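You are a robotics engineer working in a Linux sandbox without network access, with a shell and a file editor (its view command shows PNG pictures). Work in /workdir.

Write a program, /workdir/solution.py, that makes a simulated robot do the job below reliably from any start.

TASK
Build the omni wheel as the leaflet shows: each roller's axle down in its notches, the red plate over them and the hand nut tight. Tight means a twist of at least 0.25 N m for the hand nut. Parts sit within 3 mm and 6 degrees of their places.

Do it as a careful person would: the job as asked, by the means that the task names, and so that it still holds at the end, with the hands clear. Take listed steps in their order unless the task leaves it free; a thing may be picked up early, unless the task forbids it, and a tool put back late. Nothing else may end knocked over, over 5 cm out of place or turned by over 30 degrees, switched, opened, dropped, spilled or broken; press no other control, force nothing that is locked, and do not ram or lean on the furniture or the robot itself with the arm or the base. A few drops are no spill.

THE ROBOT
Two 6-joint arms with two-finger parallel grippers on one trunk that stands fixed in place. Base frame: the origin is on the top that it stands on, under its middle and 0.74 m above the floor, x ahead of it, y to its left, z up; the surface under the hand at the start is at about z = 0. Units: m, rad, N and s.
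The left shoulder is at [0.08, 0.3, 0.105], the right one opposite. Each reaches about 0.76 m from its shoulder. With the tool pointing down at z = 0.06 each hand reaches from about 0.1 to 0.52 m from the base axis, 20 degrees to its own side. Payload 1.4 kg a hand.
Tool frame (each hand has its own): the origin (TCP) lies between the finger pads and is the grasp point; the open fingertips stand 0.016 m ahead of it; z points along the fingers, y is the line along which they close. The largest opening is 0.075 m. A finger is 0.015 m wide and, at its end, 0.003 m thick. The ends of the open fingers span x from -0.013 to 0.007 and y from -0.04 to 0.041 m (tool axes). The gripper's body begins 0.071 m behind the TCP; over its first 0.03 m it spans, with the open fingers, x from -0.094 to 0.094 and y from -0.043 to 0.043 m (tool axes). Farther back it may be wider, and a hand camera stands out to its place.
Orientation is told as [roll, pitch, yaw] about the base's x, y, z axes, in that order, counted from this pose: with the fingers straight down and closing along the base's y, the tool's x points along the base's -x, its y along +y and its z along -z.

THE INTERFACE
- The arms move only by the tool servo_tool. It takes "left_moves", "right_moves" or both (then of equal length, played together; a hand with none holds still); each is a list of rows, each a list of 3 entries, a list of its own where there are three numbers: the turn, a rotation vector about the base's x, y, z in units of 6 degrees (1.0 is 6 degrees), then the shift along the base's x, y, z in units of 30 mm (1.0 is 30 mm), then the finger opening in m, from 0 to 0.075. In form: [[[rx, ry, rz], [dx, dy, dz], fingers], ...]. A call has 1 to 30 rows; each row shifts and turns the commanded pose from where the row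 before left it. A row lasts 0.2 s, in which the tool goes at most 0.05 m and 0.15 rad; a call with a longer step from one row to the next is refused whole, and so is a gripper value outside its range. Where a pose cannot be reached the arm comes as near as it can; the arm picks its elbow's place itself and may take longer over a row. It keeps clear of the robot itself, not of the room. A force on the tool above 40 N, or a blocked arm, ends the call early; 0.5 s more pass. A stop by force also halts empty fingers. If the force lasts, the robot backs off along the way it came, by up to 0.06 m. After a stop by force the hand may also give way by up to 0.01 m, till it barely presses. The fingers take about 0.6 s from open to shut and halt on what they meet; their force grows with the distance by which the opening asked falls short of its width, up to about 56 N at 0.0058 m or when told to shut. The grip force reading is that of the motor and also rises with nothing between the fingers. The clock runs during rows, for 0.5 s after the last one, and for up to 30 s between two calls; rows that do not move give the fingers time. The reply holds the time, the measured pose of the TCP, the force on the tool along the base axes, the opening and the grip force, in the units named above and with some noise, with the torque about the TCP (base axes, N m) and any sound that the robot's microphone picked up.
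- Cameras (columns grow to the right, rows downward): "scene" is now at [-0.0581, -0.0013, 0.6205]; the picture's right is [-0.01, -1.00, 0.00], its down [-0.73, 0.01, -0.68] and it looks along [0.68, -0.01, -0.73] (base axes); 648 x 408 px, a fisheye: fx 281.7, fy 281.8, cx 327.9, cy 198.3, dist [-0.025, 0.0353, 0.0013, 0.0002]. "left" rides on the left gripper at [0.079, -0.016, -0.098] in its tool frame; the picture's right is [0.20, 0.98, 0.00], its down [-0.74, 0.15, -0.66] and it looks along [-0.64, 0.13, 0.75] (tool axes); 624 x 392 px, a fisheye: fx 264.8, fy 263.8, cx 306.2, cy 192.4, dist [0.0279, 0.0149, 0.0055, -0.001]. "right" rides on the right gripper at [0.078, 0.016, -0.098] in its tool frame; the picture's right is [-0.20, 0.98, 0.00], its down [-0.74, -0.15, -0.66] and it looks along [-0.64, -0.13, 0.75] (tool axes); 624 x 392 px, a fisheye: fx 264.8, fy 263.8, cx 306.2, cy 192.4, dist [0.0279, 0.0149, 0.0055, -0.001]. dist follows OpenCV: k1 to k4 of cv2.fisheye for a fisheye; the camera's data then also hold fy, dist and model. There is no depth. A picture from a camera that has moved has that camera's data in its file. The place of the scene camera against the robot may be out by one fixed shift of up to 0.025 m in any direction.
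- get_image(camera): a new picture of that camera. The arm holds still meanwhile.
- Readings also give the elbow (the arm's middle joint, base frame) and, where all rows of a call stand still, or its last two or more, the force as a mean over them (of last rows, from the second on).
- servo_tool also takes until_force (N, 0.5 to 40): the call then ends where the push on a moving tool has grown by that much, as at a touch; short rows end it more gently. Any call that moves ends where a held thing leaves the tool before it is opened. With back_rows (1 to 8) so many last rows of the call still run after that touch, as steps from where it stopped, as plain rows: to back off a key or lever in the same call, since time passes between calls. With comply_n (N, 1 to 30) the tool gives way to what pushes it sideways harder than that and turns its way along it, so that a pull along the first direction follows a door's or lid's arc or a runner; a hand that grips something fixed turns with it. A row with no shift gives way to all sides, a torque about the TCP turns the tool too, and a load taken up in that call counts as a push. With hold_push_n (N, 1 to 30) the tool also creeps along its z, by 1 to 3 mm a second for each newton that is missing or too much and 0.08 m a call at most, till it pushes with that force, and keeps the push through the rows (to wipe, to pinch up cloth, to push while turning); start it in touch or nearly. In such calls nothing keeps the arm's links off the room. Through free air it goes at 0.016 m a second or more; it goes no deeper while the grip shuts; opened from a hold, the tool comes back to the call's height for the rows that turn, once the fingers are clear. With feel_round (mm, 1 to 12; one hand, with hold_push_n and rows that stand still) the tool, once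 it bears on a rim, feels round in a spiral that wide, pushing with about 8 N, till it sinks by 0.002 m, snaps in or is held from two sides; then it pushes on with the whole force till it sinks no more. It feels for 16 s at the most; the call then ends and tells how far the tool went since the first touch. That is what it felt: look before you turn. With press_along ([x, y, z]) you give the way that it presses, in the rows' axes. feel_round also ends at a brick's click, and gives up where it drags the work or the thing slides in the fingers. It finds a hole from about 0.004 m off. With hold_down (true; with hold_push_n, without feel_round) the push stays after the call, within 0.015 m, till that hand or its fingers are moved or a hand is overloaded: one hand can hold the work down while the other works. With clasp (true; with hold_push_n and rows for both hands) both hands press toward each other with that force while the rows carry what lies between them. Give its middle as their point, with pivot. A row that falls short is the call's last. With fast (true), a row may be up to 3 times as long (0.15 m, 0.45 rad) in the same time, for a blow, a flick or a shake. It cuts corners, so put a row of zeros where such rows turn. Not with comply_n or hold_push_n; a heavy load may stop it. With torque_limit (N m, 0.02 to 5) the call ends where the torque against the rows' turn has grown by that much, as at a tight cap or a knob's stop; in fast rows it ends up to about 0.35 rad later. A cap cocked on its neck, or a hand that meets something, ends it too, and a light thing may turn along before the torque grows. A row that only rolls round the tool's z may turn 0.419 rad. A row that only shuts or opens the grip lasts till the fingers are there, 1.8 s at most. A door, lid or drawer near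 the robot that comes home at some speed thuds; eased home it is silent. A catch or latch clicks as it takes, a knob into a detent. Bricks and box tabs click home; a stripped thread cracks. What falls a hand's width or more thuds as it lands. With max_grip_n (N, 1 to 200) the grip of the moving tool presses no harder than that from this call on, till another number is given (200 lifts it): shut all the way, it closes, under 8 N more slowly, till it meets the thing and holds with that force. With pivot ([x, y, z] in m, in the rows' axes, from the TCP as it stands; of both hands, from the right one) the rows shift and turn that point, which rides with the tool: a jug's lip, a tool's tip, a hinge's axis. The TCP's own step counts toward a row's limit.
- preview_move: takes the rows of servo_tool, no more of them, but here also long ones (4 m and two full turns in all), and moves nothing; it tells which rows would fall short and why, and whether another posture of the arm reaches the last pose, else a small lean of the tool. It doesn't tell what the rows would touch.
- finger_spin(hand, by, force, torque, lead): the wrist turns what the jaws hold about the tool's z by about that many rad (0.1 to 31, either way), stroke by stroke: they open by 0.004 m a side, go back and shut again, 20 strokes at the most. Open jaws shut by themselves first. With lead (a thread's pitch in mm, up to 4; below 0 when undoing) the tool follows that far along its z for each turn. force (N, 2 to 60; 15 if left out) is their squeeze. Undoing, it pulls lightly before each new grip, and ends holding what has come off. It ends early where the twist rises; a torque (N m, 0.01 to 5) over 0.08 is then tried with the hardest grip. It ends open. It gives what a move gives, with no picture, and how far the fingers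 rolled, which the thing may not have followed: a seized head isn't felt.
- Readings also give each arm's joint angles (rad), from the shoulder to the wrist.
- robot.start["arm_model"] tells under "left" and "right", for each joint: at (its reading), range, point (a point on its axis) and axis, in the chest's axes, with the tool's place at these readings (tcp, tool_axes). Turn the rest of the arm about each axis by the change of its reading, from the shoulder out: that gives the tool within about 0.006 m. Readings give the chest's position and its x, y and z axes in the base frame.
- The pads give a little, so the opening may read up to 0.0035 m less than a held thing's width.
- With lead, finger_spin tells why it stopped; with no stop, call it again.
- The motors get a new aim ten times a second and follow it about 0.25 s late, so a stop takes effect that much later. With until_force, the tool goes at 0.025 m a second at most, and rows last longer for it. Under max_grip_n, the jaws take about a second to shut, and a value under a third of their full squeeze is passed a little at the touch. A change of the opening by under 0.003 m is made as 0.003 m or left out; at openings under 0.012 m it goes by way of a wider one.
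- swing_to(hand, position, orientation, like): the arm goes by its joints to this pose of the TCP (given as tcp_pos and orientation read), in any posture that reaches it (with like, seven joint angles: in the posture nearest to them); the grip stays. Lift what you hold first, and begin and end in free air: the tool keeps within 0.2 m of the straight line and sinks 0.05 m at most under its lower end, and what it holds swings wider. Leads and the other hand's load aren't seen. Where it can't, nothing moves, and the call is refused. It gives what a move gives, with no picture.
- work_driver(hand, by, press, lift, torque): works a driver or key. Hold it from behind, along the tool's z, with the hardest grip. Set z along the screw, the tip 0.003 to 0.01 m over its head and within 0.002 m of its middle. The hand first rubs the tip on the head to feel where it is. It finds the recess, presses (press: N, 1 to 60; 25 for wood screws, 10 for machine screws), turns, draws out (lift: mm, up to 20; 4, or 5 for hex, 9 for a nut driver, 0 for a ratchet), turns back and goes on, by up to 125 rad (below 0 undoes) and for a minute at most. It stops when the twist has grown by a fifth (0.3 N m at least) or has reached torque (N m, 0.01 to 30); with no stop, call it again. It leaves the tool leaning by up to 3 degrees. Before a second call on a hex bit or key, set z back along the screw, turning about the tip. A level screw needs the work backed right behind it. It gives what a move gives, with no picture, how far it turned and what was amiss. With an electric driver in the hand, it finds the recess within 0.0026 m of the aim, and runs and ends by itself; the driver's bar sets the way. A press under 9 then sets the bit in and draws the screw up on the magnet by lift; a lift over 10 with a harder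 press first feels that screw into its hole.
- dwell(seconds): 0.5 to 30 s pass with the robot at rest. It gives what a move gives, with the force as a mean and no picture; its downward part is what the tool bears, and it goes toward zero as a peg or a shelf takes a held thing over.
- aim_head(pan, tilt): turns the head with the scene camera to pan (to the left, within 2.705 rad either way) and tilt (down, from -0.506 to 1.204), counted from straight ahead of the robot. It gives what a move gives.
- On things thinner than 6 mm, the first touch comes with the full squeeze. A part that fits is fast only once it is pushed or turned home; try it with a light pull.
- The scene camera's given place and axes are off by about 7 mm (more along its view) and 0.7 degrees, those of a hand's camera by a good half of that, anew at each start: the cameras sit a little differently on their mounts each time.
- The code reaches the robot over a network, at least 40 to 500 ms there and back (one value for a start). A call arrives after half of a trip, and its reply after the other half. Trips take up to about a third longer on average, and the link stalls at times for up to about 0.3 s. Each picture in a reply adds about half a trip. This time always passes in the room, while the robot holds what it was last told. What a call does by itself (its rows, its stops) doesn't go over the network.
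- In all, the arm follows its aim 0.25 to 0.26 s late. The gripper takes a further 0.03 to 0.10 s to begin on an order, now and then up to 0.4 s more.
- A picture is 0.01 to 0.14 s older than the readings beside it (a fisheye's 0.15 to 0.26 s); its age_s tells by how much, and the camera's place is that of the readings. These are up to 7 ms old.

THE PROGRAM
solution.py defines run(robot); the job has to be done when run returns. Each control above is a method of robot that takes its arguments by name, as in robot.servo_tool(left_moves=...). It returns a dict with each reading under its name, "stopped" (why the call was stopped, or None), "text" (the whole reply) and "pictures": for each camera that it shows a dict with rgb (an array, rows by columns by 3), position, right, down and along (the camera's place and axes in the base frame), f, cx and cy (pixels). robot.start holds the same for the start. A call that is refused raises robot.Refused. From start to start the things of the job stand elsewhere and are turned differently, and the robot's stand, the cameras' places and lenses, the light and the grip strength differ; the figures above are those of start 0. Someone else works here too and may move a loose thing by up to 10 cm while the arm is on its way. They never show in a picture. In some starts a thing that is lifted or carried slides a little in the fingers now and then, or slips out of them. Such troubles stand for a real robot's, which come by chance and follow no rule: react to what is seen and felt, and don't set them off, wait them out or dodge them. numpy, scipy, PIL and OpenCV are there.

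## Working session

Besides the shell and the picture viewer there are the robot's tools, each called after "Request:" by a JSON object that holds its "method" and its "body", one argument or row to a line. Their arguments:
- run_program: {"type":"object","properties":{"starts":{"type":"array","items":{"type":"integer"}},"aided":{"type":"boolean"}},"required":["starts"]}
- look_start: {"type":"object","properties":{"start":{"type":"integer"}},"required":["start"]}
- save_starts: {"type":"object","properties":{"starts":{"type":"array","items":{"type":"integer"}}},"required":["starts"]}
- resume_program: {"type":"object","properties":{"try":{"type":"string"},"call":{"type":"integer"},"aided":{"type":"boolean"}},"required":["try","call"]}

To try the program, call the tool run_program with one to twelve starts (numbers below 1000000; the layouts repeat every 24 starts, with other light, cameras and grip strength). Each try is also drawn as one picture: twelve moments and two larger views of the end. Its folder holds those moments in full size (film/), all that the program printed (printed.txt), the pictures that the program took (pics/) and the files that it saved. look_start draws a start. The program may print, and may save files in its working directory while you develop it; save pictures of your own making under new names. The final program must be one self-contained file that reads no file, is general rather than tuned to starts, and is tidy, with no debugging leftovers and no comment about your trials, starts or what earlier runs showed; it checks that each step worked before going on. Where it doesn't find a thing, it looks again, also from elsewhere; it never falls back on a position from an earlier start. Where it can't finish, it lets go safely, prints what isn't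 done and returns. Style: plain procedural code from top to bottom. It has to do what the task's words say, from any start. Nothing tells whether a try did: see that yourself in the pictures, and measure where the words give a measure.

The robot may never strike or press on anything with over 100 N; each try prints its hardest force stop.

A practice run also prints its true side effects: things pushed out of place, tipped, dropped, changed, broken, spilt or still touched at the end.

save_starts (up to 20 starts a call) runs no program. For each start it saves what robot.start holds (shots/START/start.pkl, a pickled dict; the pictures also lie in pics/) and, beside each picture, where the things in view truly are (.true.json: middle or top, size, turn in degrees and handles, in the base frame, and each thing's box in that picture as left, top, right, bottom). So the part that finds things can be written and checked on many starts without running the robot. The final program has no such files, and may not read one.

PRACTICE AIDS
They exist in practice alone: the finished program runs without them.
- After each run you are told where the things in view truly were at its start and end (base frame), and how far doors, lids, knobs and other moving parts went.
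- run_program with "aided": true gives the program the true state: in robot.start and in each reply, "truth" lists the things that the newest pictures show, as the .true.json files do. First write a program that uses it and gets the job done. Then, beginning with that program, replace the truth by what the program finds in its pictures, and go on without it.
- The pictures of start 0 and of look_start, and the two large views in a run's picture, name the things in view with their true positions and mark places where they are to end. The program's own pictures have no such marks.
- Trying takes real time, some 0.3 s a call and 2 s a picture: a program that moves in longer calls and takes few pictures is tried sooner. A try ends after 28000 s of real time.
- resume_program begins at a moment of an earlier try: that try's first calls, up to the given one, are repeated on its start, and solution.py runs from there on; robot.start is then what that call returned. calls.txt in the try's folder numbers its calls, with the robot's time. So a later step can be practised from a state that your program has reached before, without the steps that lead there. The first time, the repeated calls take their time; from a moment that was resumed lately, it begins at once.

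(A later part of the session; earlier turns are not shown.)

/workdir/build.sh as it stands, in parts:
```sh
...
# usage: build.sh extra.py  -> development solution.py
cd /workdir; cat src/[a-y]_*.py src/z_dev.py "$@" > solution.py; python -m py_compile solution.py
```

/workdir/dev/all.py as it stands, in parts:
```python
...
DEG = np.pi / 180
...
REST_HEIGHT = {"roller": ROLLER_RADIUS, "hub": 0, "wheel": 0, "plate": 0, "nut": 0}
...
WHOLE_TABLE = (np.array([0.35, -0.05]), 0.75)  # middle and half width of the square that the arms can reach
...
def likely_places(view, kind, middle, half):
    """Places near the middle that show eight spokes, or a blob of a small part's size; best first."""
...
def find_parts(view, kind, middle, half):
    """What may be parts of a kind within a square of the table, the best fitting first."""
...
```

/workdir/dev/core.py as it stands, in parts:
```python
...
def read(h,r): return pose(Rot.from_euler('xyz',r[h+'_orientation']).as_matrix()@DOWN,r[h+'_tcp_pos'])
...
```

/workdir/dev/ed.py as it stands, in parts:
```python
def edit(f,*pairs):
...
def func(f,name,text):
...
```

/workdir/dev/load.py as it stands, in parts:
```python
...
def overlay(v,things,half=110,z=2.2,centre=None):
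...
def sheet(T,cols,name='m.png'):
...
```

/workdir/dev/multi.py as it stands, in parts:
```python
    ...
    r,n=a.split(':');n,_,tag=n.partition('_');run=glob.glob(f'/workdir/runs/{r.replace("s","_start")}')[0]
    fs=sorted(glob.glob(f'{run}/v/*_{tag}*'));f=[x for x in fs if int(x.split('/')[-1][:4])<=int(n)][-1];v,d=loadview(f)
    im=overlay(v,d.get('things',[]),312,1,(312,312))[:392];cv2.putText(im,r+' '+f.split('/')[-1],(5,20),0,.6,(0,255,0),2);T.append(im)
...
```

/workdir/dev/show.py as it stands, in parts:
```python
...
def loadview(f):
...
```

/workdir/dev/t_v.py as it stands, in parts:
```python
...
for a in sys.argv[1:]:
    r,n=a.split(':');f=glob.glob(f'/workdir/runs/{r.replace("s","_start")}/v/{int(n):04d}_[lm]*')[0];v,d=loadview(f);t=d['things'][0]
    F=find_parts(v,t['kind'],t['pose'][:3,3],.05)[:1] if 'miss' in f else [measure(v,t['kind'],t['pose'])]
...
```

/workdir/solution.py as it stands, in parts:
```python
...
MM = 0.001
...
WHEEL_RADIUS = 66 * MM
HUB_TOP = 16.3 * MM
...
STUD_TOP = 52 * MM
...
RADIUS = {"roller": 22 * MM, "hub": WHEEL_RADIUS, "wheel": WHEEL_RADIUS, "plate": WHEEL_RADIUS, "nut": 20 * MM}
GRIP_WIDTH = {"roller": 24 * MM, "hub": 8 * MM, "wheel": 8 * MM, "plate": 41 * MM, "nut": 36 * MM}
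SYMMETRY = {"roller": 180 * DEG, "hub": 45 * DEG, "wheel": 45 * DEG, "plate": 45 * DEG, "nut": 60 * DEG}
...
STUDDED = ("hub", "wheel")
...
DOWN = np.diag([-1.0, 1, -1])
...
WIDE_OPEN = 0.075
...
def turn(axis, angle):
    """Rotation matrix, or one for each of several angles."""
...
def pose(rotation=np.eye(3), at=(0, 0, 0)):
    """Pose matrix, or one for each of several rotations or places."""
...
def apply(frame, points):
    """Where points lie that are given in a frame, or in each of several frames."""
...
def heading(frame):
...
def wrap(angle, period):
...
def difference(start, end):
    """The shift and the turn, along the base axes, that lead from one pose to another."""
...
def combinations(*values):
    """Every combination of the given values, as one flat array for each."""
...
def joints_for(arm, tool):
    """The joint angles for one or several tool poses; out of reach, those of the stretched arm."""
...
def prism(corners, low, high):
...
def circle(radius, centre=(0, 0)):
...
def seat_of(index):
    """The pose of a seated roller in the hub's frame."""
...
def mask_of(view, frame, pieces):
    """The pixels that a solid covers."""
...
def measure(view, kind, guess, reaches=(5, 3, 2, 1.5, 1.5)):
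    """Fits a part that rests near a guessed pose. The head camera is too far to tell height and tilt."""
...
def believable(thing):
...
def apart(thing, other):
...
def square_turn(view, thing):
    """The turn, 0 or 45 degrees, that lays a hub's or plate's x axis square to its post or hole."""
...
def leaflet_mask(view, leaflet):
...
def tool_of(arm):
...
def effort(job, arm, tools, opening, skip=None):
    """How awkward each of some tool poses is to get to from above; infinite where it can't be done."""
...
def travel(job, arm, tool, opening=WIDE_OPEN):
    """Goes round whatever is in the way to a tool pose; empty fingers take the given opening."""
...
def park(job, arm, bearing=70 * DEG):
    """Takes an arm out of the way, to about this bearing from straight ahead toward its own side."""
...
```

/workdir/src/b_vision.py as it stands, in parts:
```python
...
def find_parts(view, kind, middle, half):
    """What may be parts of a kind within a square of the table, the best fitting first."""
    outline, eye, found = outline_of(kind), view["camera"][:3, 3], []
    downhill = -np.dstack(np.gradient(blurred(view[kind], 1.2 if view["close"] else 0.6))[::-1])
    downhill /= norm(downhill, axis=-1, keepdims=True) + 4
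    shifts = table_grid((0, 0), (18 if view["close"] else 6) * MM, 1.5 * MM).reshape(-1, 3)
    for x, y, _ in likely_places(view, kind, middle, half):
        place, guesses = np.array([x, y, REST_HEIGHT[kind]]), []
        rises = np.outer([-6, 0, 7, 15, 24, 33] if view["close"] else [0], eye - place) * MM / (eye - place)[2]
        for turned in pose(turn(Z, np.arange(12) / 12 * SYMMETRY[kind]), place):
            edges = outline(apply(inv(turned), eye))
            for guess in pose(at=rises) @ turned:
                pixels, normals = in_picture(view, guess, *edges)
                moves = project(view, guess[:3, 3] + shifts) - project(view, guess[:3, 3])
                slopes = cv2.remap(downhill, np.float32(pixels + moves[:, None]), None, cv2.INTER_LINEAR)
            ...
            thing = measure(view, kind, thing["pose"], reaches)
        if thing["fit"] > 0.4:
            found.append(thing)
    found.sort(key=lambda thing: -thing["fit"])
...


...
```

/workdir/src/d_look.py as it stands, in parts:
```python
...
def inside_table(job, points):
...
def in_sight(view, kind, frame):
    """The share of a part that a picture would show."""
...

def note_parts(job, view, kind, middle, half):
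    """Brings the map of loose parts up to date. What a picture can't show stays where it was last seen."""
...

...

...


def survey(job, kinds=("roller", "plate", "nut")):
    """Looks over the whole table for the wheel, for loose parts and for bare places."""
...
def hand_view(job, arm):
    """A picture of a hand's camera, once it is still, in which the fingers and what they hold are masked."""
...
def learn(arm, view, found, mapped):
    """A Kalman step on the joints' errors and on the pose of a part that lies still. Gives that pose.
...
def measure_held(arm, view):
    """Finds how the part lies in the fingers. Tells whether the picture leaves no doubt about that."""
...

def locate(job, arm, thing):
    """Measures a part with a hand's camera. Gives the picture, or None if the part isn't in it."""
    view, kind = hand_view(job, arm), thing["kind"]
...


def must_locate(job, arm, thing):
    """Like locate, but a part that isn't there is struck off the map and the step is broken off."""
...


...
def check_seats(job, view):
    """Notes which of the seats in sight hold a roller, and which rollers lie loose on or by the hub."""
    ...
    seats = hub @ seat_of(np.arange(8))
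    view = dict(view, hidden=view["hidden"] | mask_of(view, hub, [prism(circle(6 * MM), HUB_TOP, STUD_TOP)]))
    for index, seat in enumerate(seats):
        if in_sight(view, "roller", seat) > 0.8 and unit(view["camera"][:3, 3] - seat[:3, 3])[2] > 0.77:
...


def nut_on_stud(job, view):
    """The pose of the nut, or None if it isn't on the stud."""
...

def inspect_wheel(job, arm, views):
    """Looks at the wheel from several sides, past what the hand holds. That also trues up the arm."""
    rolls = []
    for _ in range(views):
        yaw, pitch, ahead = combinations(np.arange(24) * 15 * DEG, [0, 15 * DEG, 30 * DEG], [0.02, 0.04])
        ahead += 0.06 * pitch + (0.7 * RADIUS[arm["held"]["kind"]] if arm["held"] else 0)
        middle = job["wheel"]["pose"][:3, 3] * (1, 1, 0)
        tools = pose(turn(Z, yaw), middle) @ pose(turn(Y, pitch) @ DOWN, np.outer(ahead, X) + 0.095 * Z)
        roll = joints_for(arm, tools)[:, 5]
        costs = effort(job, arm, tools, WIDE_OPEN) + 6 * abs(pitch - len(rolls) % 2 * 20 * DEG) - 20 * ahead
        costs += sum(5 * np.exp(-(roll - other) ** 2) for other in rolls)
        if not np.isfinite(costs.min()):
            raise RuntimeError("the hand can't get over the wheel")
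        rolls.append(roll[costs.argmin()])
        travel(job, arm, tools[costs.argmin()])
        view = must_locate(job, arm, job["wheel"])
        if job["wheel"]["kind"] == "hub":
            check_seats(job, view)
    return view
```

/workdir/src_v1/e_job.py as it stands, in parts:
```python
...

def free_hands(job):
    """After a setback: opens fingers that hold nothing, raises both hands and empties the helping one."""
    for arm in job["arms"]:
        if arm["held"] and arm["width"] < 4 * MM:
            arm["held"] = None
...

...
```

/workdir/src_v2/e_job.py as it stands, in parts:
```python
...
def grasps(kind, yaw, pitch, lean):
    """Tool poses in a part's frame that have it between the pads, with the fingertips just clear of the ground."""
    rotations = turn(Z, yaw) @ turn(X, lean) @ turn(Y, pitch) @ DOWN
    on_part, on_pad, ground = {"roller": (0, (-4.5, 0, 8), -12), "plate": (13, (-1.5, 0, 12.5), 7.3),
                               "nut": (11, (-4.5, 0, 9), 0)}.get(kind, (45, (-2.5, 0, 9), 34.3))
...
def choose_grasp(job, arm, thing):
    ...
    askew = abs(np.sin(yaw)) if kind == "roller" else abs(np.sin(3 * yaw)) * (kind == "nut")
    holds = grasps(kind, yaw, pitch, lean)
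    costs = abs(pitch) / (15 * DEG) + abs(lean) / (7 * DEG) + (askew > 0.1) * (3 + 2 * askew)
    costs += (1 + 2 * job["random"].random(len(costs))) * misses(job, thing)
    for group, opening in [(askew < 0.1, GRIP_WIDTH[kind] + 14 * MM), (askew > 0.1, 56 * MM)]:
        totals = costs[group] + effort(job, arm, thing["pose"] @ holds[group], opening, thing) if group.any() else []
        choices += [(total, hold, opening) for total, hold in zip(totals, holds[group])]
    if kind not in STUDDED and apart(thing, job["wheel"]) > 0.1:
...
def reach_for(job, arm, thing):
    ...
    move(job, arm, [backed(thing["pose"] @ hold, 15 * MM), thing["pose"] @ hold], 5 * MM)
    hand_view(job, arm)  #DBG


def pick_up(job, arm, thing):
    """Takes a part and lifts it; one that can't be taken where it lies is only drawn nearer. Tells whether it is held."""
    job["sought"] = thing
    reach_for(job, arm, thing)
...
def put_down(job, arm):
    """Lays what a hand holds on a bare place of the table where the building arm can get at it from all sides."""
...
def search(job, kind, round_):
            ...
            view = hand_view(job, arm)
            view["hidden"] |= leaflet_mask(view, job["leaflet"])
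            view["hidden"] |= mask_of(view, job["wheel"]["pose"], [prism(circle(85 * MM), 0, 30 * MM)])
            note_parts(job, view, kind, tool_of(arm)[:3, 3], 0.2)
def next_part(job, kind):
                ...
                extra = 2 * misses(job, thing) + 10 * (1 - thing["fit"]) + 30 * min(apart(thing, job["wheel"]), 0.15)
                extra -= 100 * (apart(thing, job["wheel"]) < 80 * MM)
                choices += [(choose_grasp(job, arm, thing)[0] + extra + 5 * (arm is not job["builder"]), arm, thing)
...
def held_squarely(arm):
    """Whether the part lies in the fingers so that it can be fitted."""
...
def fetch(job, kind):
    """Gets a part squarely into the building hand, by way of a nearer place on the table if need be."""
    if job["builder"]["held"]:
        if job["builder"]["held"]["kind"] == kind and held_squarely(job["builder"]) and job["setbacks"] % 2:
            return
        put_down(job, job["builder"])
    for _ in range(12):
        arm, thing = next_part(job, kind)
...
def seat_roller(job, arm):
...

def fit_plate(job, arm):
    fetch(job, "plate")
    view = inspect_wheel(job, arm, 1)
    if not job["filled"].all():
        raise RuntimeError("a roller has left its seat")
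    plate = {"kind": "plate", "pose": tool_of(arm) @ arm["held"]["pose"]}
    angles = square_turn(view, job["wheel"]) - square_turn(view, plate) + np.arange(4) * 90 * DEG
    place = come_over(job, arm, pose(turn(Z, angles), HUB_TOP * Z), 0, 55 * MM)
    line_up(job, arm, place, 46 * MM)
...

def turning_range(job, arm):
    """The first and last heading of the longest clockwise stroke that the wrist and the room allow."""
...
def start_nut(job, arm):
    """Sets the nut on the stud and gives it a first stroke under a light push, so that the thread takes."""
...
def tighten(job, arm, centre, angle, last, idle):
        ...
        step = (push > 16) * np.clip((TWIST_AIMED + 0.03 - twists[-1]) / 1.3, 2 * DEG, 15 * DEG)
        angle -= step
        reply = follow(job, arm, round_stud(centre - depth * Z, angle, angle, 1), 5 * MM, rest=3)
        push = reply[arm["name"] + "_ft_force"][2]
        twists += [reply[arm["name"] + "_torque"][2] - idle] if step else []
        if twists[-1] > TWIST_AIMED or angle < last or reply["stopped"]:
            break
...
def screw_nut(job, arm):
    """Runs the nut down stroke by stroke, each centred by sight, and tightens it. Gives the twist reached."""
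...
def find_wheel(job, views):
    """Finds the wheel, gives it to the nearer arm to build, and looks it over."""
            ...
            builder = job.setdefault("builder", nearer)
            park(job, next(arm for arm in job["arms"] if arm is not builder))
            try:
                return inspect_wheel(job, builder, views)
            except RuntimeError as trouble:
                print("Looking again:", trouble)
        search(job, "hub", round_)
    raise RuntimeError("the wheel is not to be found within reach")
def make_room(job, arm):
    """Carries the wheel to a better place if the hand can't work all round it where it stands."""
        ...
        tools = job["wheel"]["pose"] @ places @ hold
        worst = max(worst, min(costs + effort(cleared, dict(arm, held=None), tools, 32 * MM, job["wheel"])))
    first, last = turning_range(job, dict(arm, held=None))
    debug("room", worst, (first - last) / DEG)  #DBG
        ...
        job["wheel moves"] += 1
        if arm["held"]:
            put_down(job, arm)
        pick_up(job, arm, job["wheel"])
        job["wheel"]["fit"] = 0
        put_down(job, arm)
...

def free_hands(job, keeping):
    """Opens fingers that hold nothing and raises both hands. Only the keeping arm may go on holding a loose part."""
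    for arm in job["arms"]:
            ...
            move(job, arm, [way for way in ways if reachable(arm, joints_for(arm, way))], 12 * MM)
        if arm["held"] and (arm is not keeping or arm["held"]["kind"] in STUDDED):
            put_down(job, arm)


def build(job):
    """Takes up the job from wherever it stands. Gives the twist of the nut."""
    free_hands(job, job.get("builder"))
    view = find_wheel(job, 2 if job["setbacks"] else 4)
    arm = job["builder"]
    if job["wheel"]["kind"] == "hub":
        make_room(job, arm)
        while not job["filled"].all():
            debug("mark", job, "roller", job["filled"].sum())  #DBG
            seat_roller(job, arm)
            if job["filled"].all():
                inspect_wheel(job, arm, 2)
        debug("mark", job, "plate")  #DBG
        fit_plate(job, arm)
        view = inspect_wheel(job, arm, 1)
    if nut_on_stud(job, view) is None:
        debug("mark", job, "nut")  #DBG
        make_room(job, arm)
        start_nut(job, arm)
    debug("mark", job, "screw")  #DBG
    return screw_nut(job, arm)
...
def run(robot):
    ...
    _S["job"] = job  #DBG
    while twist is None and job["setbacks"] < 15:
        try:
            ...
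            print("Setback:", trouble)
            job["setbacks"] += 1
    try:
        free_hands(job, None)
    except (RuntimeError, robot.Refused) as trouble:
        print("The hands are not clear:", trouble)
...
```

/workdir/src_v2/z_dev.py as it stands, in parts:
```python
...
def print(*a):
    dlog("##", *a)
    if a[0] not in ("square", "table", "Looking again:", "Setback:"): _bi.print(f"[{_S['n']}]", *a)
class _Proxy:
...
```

View /workdir/dev/m.png

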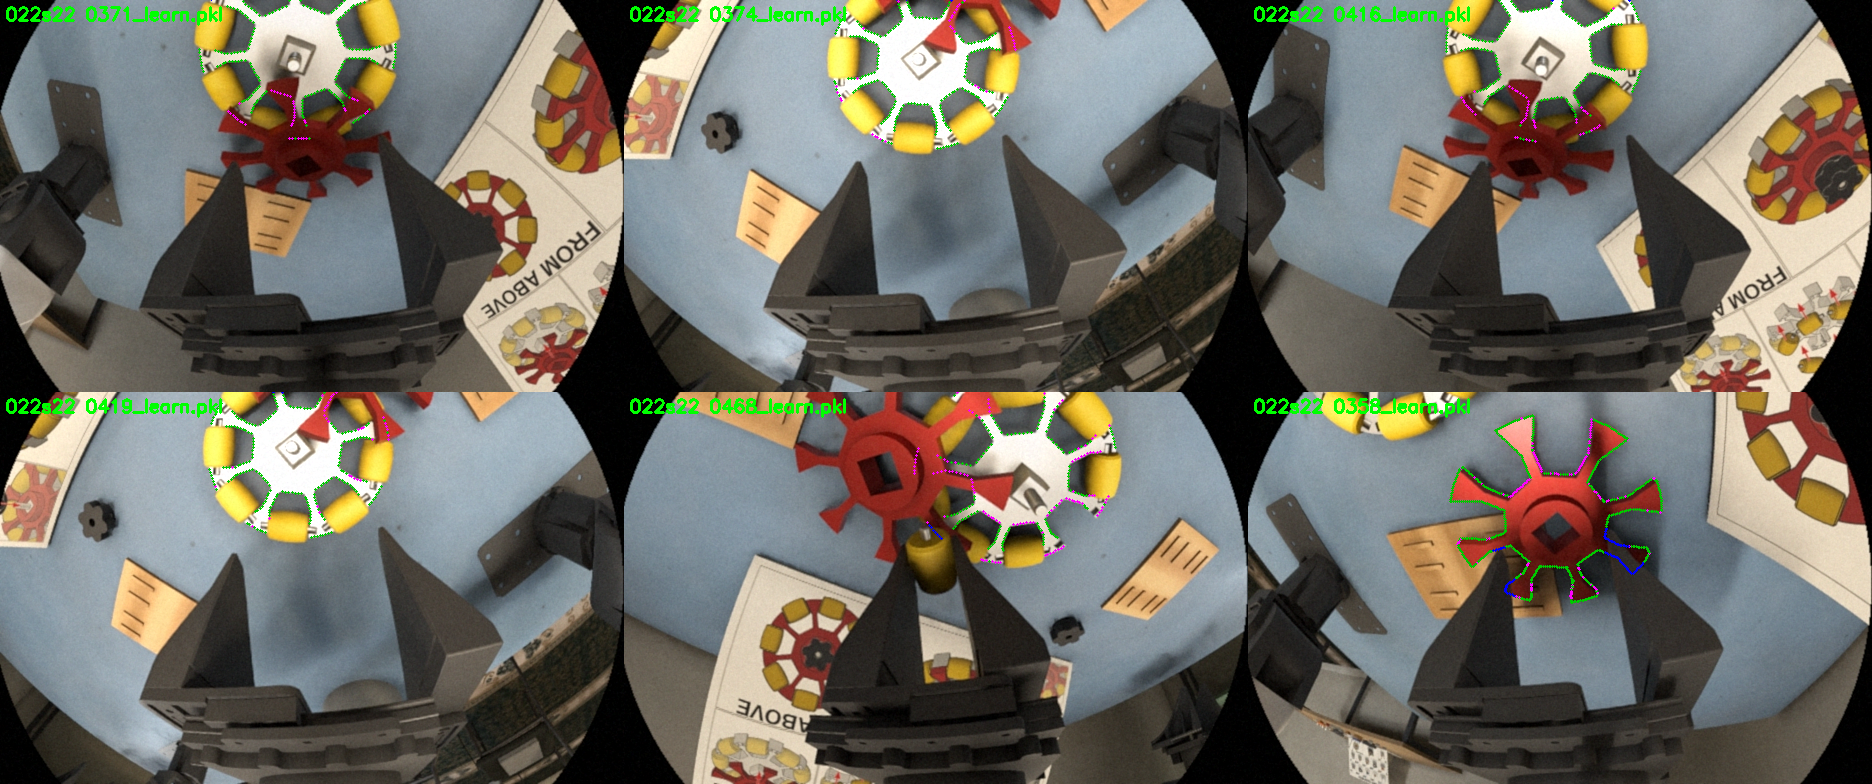

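```bash
cd /workdir/dev; cat > t_tilt.py <<'E'
from show import *
debug=lambda *a:None
T=[]
for a in sys.argv[1:]:
    r,n=a.split(':');run=glob.glob(f'/workdir/runs/{r.replace("s","_start")}')[0]
    f=[x for x in sorted(glob.glob(f'{run}/v/*')) if int(x.split('/')[-1][:4])<=int(n)][-1];v,d=loadview(f)
    t0=time.time();F=find_parts(v,'plate',*((d['things'][0]['pose'][:3,3],.1) if v['close'] else WHOLE_TABLE))
    tr=[t for t in d['truth'] if t['name'].endswith('plate')]
    print(a,f.split('/')[-1],round(time.time()-t0,1),[(round(x['fit'],2),round(x['seen'],2),x['pose'][:3,3]*1000,round(np.arccos(x['pose'][2,2])/DEG)) for x in F],[(t['centre'],t['tilt']) for t in tr], likely_places(v,'plate',*((d['things'][0]['pose'][:3,3],.1) if v['close'] else WHOLE_TABLE))[:,:2].ravel()*1000)
    T.append(overlay(v,F,312,1,(312,312))[:392])
sheet(T,3)
E
ls ../runs/022_start22/v | awk -F_ '$1>362' | tr '\n' ' ' | cut -c1-900; python t_tilt.py 022s22:371 022s22:374 022s22:416 022s22:419 022s22:468 022s22:368
```

```text
0363_held.pkl 0365_learn.pkl 0368_survey.pkl 0371_learn.pkl 0374_learn.pkl 0375_survey.pkl 0381_survey.pkl 0386_survey.pkl 0391_survey.pkl 0396_survey.pkl 0401_survey.pkl 0406_survey.pkl 0412_survey.pkl 0416_learn.pkl 0419_learn.pkl 0420_survey.pkl 0426_survey.pkl 0431_survey.pkl 0433_learn.pkl 0435_learn.pkl 0437_learn.pkl 0440_learn.pkl 0442_learn.pkl 0444_learn.pkl 0449_held.pkl 0455_survey.pkl 0457_learn.pkl 0459_learn.pkl 0461_learn.pkl 0466_held.pkl 0468_held.pkl 0468_learn.pkl 0475_survey.pkl 0478_missing.pkl 0482_survey.pkl 0486_missing.pkl 0489_survey.pkl 0492_missing.pkl 0495_survey.pkl 0498_missing.pkl 0501_survey.pkl 0504_missing.pkl 0507_survey.pkl 0510_missing.pkl 0514_survey.pkl 0517_missing.pkl 0520_survey.pkl 0523_missing.pkl 0526_survey.pkl 0529_missing.pkl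 0532_survey.pkl 0535_missing.pkl 0538_survey.pkl 0541_missing.pkl 0544_survey.pkl 0547_missing.pkl 0551_survey.pkl
022s22:371 0371_learn.pkl 2.4 [(np.float64(0.9), np.float64(0.92), array([ 286.5, -199.7,   20. ]), 18)] [([0.288, -0.2, 0.029], 18)] [ 291.2 -212.8  299.2 -194.8  255.2 -298.8]
022s22:374 0374_learn.pkl 3.0 [(np.float64(0.85), np.float64(0.32), array([ 287. , -199.5,   17. ]), 20)] [([0.288, -0.2, 0.029], 18)] [ 287.1 -210.5  193.1 -238.5  257.1 -128.5]
022s22:416 0416_learn.pkl 2.5 [(np.float64(0.91), np.float64(0.9), array([ 286.8, -199.7,   19.3]), 19)] [([0.288, -0.2, 0.029], 18)] [ 299.1 -194.6  293.1 -212.6  193.1 -246.6]
022s22:419 0419_learn.pkl 3.0 [(np.float64(0.86), np.float64(0.3), array([ 287.4, -199.4,   17.7]), 20)] [([0.288, -0.2, 0.029], 18)] [ 287.1 -210.6  195.1 -236.6  215.1 -134.6]
022s22:468 0468_learn.pkl 2.8 [(np.float64(0.89), np.float64(0.75), array([ 288.1, -213.4,   18.7]), 18)] [([0.294, -0.206, 0.028], 17)] [ 296.9 -210.9  350.9 -238.9  314.9 -308.9]
022s22:368 0368_survey.pkl 0.4 [(np.float64(0.45), np.float64(0.52), array([ 298.1, -203.4,    0.4]), 1)] [([0.288, -0.2, 0.029], 18)] [ 296. -204.  300. -226.  230. -280.]
```

```bash
cd /workdir/dev; cat > e1.py <<'E'
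from ed import *
func('d_look.py','note_parts','''
def on_wheel(job, thing):
    """Whether a loose part lies on or against the wheel."""
    return bool(job["wheel"]) and apart(thing, job["wheel"]) < WHEEL_RADIUS + RADIUS[thing["kind"]] - 8 * MM


def strays(job, kind):
    return [thing for thing in job["things"] if thing["kind"] == kind and believable(thing) and on_wheel(job, thing)]


def note_parts(job, view, kind, middle, half):
    """Brings the map of loose parts up to date. What a picture can't show stays where it was last seen."""
    def within(thing):
        place, distinct = thing["pose"][:3, 3], view["close"] or not on_wheel(job, thing)
        return distinct and abs(place[:2] - middle[:2]).max() < half and inside_table(job, place) > -10 * MM

    def outdated(thing):
        replaced = any(apart(thing, other) < 20 * MM for other in found)
        return thing["kind"] == kind and (replaced or within(thing) and in_sight(view, kind, thing["pose"]) > 0.9)

    if view["close"]:
        view = dict(view, hidden=view["hidden"] | leaflet_mask(view, job["leaflet"]))
    found = [thing for thing in find_parts(view, kind, middle, half) if within(thing)]
    job["things"] = found + [thing for thing in job["things"] if not outdated(thing)]
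''')
func('d_look.py','locate','''
def is_seated(job, thing):
    """Whether a part that was seen is one of the rollers in the hub."""
    seats = (job["wheel"]["pose"] @ seat_of(np.arange(8)))[job["filled"] & (thing["kind"] == "roller")]
    return any(apart(thing, {"pose": seat}) < 9 * MM and abs(seat[:, 0] @ thing["pose"][:, 0]) > 0.97 for seat in seats)


def locate(job, arm, thing, view):
    """Measures a part in a picture of a hand's camera. Tells whether it is there."""
    kind = thing["kind"]
    found = [measure(view, kind, thing["pose"])]
    if found[0]["fit"] < 0.85 or is_seated(job, found[0]):
        found += find_parts(view, kind, thing["pose"][:3, 3], 0.05)
    found = [other for other in found
             if believable(other) and apart(thing, other) < 0.06 + RADIUS[kind] and not is_seated(job, other)]
    if not found:
        debug("missing", arm, view, thing)  #DBG
        return False
    found = min(found, key=lambda other: apart(thing, other) - 0.04 * other["fit"])
    alike = round((heading(thing["pose"]) - heading(found["pose"])) / SYMMETRY[kind]) * SYMMETRY[kind]
    found = measure(view, kind, found["pose"] @ pose(turn(Z, alike)), (1.5,))
    thing.update(found, pose=learn(arm, view, found, thing["pose"]))
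    return True
''')
func('d_look.py','must_locate','''
def look_at(job, arm, thing, view=None):
    """Measures a part and gives the picture. One that isn't there is struck off the map, and the step broken off."""
    view = view or hand_view(job, arm)
    if not locate(job, arm, thing, view):
        job["things"] = [other for other in job["things"] if other is not thing]
        raise RuntimeError(f"the {thing['kind']} is not where it was last seen")
    return view
''')
edit('d_look.py','''    view = dict(view, hidden=view["hidden"] | mask_of(view, hub, [prism(circle(6 * MM), HUB_TOP, STUD_TOP)]))
''','''    stud = mask_of(view, hub, [prism(circle(6 * MM), HUB_TOP, STUD_TOP)])
    view = dict(view, hidden=view["hidden"] | view["red"] | stud)
''')
func('d_look.py','inspect_wheel','''
def inspect_wheel(job, arm, views):
    """Looks at the wheel from several sides, unless a part lies loose on it. That also trues up the arm."""
    yaw, pitch = combinations(np.arange(24) * 15 * DEG, [0, 15 * DEG, 30 * DEG])
    rolls, is_open = [], job["wheel"]["kind"] == "hub"
    for _ in range(views):
        middle = job["wheel"]["pose"][:3, 3] * (1, 1, 0) + HUB_TOP * Z
        tools = pose(turn(Z, yaw) @ turn(Y, pitch) @ DOWN, middle) @ pose(at=(-0.018, 0, -0.085))
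        roll = joints_for(arm, tools)[:, 5]
        costs = effort(job, arm, tools, WIDE_OPEN) + 6 * abs(pitch - len(rolls) % 2 * 24 * DEG)
        costs += sum(5 * np.exp(-(roll - other) ** 2) for other in rolls)
        if not np.isfinite(costs.min()):
            raise RuntimeError("the hand can't get over the wheel")
        rolls.append(roll[costs.argmin()])
        travel(job, arm, tools[costs.argmin()])
        view = hand_view(job, arm)
        if is_open and job["setbacks"]:
            note_parts(job, view, "plate", middle, 0.12)
            if strays(job, "plate"):
                raise RuntimeError("the plate lies loose on the hub")
        look_at(job, arm, job["wheel"], view)
        if is_open:
            check_seats(job, view)
            if strays(job, "roller"):
                break
    return view
''')
import re
p='/workdir/src/e_job.py';s=open(p).read().replace('must_locate(','look_at(');open(p,'w').write(s)
edit('e_job.py',
'''"plate": (13, (-1.5, 0, 12.5), 7.3),''','''"plate": (13, (-1.5, 0, 7), 1.8),''',
'''with the fingertips just clear of the ground."""''','''with the fingertips as low as they can go."""''',
'''    holds = grasps(kind, yaw, pitch, lean)
''','''    holds, askew = grasps(kind, yaw, pitch, lean), askew.round(2)
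''',
'''(askew > 0.1) * (3''','''(askew > 0) * (3''',
'''    for group, opening in [(askew < 0.1, GRIP_WIDTH[kind] + 14 * MM), (askew > 0.1, 56 * MM)]:
        totals = costs[group] + effort(job, arm, thing["pose"] @ holds[group], opening, thing) if group.any() else []
''','''    for share in np.unique(askew):
        group, opening = askew == share, np.interp(share, [0, 1], [GRIP_WIDTH[kind] + 14 * MM, 56 * MM])
        totals = costs[group] + effort(job, arm, thing["pose"] @ holds[group], opening, thing)
''',
'''    hand_view(job, arm)  #DBG


def pick_up''','''    hand_view(job, arm)  #DBG
    if opening and difference(thing["pose"] @ hold, tool_of(arm))[0][2] > 8 * MM:
        raise RuntimeError(f"the fingers don't get down beside the {thing['kind']}")


def pick_up''',
'''        locate(job, arm, thing)
''','''        locate(job, arm, thing, hand_view(job, arm))
''',
'''            view["hidden"] |= leaflet_mask(view, job["leaflet"])
''','',
'''extra -= 100 * (apart(thing, job["wheel"]) < 80 * MM)''','''extra -= 100 * on_wheel(job, thing)''',
'''    if job["builder"]["held"]:
        if job["builder"]["held"]["kind"] == kind and held_squarely(job["builder"]) and job["setbacks"] % 2:
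            return
        put_down(job, job["builder"])
''','',
'''def fit_plate(job, arm):
    fetch(job, "plate")
    view = inspect_wheel(job, arm, 1)
    if not job["filled"].all():
        raise RuntimeError("a roller has left its seat")
    plate = {"kind": "plate", "pose": tool_of(arm) @ arm["held"]["pose"]}
    angles = square_turn(view, job["wheel"]) - square_turn(view, plate) + np.arange(4) * 90 * DEG
''','''def fit_plate(job, arm, post_turn):
    fetch(job, "plate")
    plate = {"kind": "plate", "pose": tool_of(arm) @ arm["held"]["pose"]}
    angles = post_turn - square_turn(hand_view(job, arm), plate) + np.arange(4) * 90 * DEG
''',
'''        angle -= step
''','''        angle = max(angle - step, last)
''',
'''or angle < last or''','''or angle == last or''',
'''            park(job, next(arm for arm in job["arms"] if arm is not builder))
''','''            park(job, next(arm for arm in job["arms"] if arm is not builder))
            for plate in strays(job, "plate"):
                if pick_up(job, builder, plate):
                    measure_held(builder, hand_view(job, builder))
                    put_down(job, builder)
''',
'''effort(cleared, dict(arm, held=None), tools,''','''effort(cleared, arm, tools,''',
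'''turning_range(job, dict(arm, held=None))''','''turning_range(job, arm)''',
'''        if arm["held"]:
            put_down(job, arm)
        pick_up''','''        pick_up''',
'''def free_hands(job, keeping):
    """Opens fingers that hold nothing and raises both hands. Only the keeping arm may go on holding a loose part."""''',
'''def free_hands(job):
    """Raises both hands, and lays down what they still hold."""''',
'''        if arm["held"] and (arm is not keeping or arm["held"]["kind"] in STUDDED):
            put_down(job, arm)
''','''        if arm["held"]:
            survey(job)
            put_down(job, arm)
''',
'''            job["setbacks"] += 1
''','''            job["setbacks"] += 1
            job["missed"] += filter(None, [job.pop("sought", None)])
''',
'''        free_hands(job, None)
''','''        free_hands(job)
        if "builder" in job:
            park(job, job["builder"], 0)
''',
'''job["setbacks"] < 15''','''job["setbacks"] < 20''')
func('e_job.py','build','''
def build(job):
    """Takes up the job from wherever it stands. Gives the twist of the nut."""
    free_hands(job)
    view = find_wheel(job, 2 if job["setbacks"] else 4)
    arm = job["builder"]
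    if job["wheel"]["kind"] == "hub":
        make_room(job, arm)
        view = seat_rollers(job, arm)
        debug("mark", job, "plate")  #DBG
        fit_plate(job, arm, square_turn(view, job["wheel"]))
        view = inspect_wheel(job, arm, 1)
    if nut_on_stud(job, view) is None:
        debug("mark", job, "nut")  #DBG
        note_parts(job, view, "nut", job["wheel"]["pose"][:3, 3], 0.09)
        make_room(job, arm)
        start_nut(job, arm)
    debug("mark", job, "screw")  #DBG
    return screw_nut(job, arm)
''')
edit('e_job.py','''def fit_plate(job, arm, post_turn):''','''def seat_rollers(job, arm):
    """Seats rollers till a look from two sides shows all eight in place. Gives the last picture."""
    for _ in range(14):
        if job["filled"].all():
            view = inspect_wheel(job, arm, 2)
            if job["filled"].all():
                return view
        debug("mark", job, "roller", job["filled"].sum())  #DBG
        seat_roller(job, arm)
    raise RuntimeError("the rollers don't stay in their seats")


def fit_plate(job, arm, post_turn):''')
edit('z_dev.py','"Looking again:", "Setback:"','"Looking again:", "Setback:", "Parking elsewhere:"')
E
python e1.py; cd ..; ./build.sh; python -m pyflakes solution.py 2>&1 | head
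cat > dev/t_sq.py <<'E'
from show import *
debug=lambda *a:None
_p=print;out=[]
import builtins
rng=np.random.default_rng(0)
fs=sorted(glob.glob('/workdir/runs/022*/v/*learn*'));rng.shuffle(fs);n=m=0
import load
C=[]
load.print=lambda *a:C.append(a[2])
for f in fs:
    d=pickle.load(open(f,'rb'));t=d['things'][0];k=t['kind']
    if d['arm']['held']: continue
    if k=='hub' and n<80:
        v,d=loadview(f);n+=1;t=measure(v,k,t['pose'],(2,1.5));a=square_turn(v,t);tr=[x for x in d['truth'] if x['name'].endswith('hub')]
        if tr:
            e=wrap(heading(t['pose'])+a-tr[0]['yaw']*DEG,np.pi/2)/DEG;out.append((round(abs(e)),round(max(C[-1])/min(C[-1]),2)))
    if k=='wheel' and m<30:
        v,d=loadview(f);m+=1;F=find_parts(v,'nut',t['pose'][:3,3],.09)
        print(f.split('/')[-3][9:],f.split('/')[-1][:4],*[f"{x['fit']:.2f}{(apply(inv(t['pose']),x['pose'][:3,3])*1000).round()}" for x in F],end=' | ')
print();print(sorted((float(b),int(a)) for a,b in out))
E
cd dev; python t_sq.py
```

```text
python3.13: No module named pyflakes
5 0446 0.90[ 0. -1. 35.] | 2 0436 0.86[ 0. -0. 33.] | 7 0546 0.52[ 69. -41.  26.] | 11 0320 0.78[ 0.  0. 39.] | 5 0397 0.89[-1. -0. 39.] | 2 0423 0.94[ 1.  0. 32.] 0.55[-23. -37. -64.] | 0 0553 0.87[-0. -0. 36.] | 7 0457 0.43[ 57. -57.  21.] | 7 0331 0.41[25. 58. 37.] | 7 0447 0.45[ 59. -55.  21.] | 0 0504 0.81[ 0. -0. 40.] | 11 0421 0.86[ 1.  1. 33.] | 2 0379 0.88[ 0. -0. 36.] | 7 0602 0.69[ 22. -30.  71.] 0.50[103. -10. -17.] | 7 0482 | 5 0460 0.86[ 0. -0. 34.] | 7 0681 | 5 0453 0.85[ 0. -0. 35.] | 7 0389 0.45[ 45. -52.  34.] 0.43[92. 22. -9.] | 2 0372 0.82[-0. -0. 37.] | 7 0611 | 11 0383 0.82[ 0. -0. 34.] | 7 0360 | 5 0486 0.94[-0.  0. 32.] 0.51[  1. -93. -15.] | 0 0600 0.96[ 0. -0. 30.] 0.73[-101.   34.   67.] 0.47[-81. -53.  31.] | 5 0404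 0.90[-0. -0. 39.] | 7 0700 0.65[ 23. -33.  65.] 0.47[ 94.   0. -10.] | 7 0659 0.61[ 68. -42.  24.] | 7 0549 | 7 0407 0.44[ 57. -57.  21.] | 
[(1.24, 0), (1.3, 2), (1.35, 1), (1.36, 1), (1.37, 0), (1.38, 0), (1.48, 0), (1.49, 1), (1.53, 0), (1.56, 0), (1.57, 0), (1.58, 1), (1.59, 1), (1.59, 1), (1.6, 0), (1.6, 0), (1.61, 0), (1.61, 0), (1.62, 0), (1.66, 1), (1.67, 1), (1.68, 1), (1.68, 1), (1.69, 0), (1.69, 1), (1.7, 0), (1.7, 0), (1.7, 0), (1.7, 0), (1.7, 0), (1.71, 1), (1.71, 1), (1.73, 0), (1.73, 1), (1.73, 1), (1.74, 0), (1.74, 0), (1.74, 0), (1.76, 0), (1.77, 1), (1.78, 0), (1.78, 2), (1.79, 1), (1.8, 1), (1.8, 3), (1.81, 1), (1.82, 0), (1.83, 1), (1.84, 0), (1.85, 0), (1.85, 1), (1.85, 2), (1.85, 2), (1.86, 0), (1.86, 1), (1.86, 1), (1.86, 2), (1.87, 0), (1.87, 0), (1.87, 1), (1.92, 0), (1.92, 0), (1.92, 1), (1.92, 1), (1.92, 1), (1.93, 0), (1.93, 1), (1.96, 0), (1.98, 1), (2.01, 0), (2.01, 1), (2.01, 4), (2.02, 0), (2.03, 0), (2.03, 1), (2.04, 3), (2.09, 1), (2.1, 4), (2.16, 0), (2.45, 2)]
```

```bash
cd /workdir/dev; python - <<'E'
from ed import *
edit('b_vision.py','''        if thing["fit"] > 0.4:
''','''        if thing["fit"] > 0.4 and -0.025 < thing["pose"][2, 3] - REST_HEIGHT[kind] < 0.045:
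''')
edit('e_job.py','''        note_parts(job, view, "nut", job["wheel"]["pose"][:3, 3], 0.09)
''','''        if job["setbacks"]:
            note_parts(job, view, "nut", job["wheel"]["pose"][:3, 3], 0.09)
''')
E
cd ..; ./build.sh; cat dev/st1.py; cat dev/L; df -h /workdir | tail -1; du -sh runs
```

```text
import re,sys,glob,numpy as np
np.set_printoptions(precision=1,suppress=True,linewidth=200)
for f in sorted(glob.glob(f'/workdir/runs/{sys.argv[1]}/dbg.txt')):
    E=[];err=None
    for l in open(f):
        m=re.search(r'learn (\w+) .* err \[(.*?)\] at \[(.*?)\] \(\[(.*?)\]',l)
        if m:
            at=np.array(m[3].split(),float)[:2];t=np.array(m[4].split(','),float)[:2]*1000;E.append(at-t);err=m[2]
    if E: E=np.array(E);E=E[np.abs(E).max(1)<50];print(f.split('/')[-2],len(E),'first',E[0],'median',np.median(E,0),'sd',E.std(0),'last',E[-1],err)
#!/bin/bash
awk -F'[][]' -v a=$2 -v b=$3 '$2>=a && $2<=b' /workdir/runs/$1/dbg.txt | grep -v "${4:-lag\|  > }" | sed 's/  */ /g' | cut -c1-${5:-190}; echo
/dev/vda        252G  5.3G   76G   7% /
3.7G	runs
```

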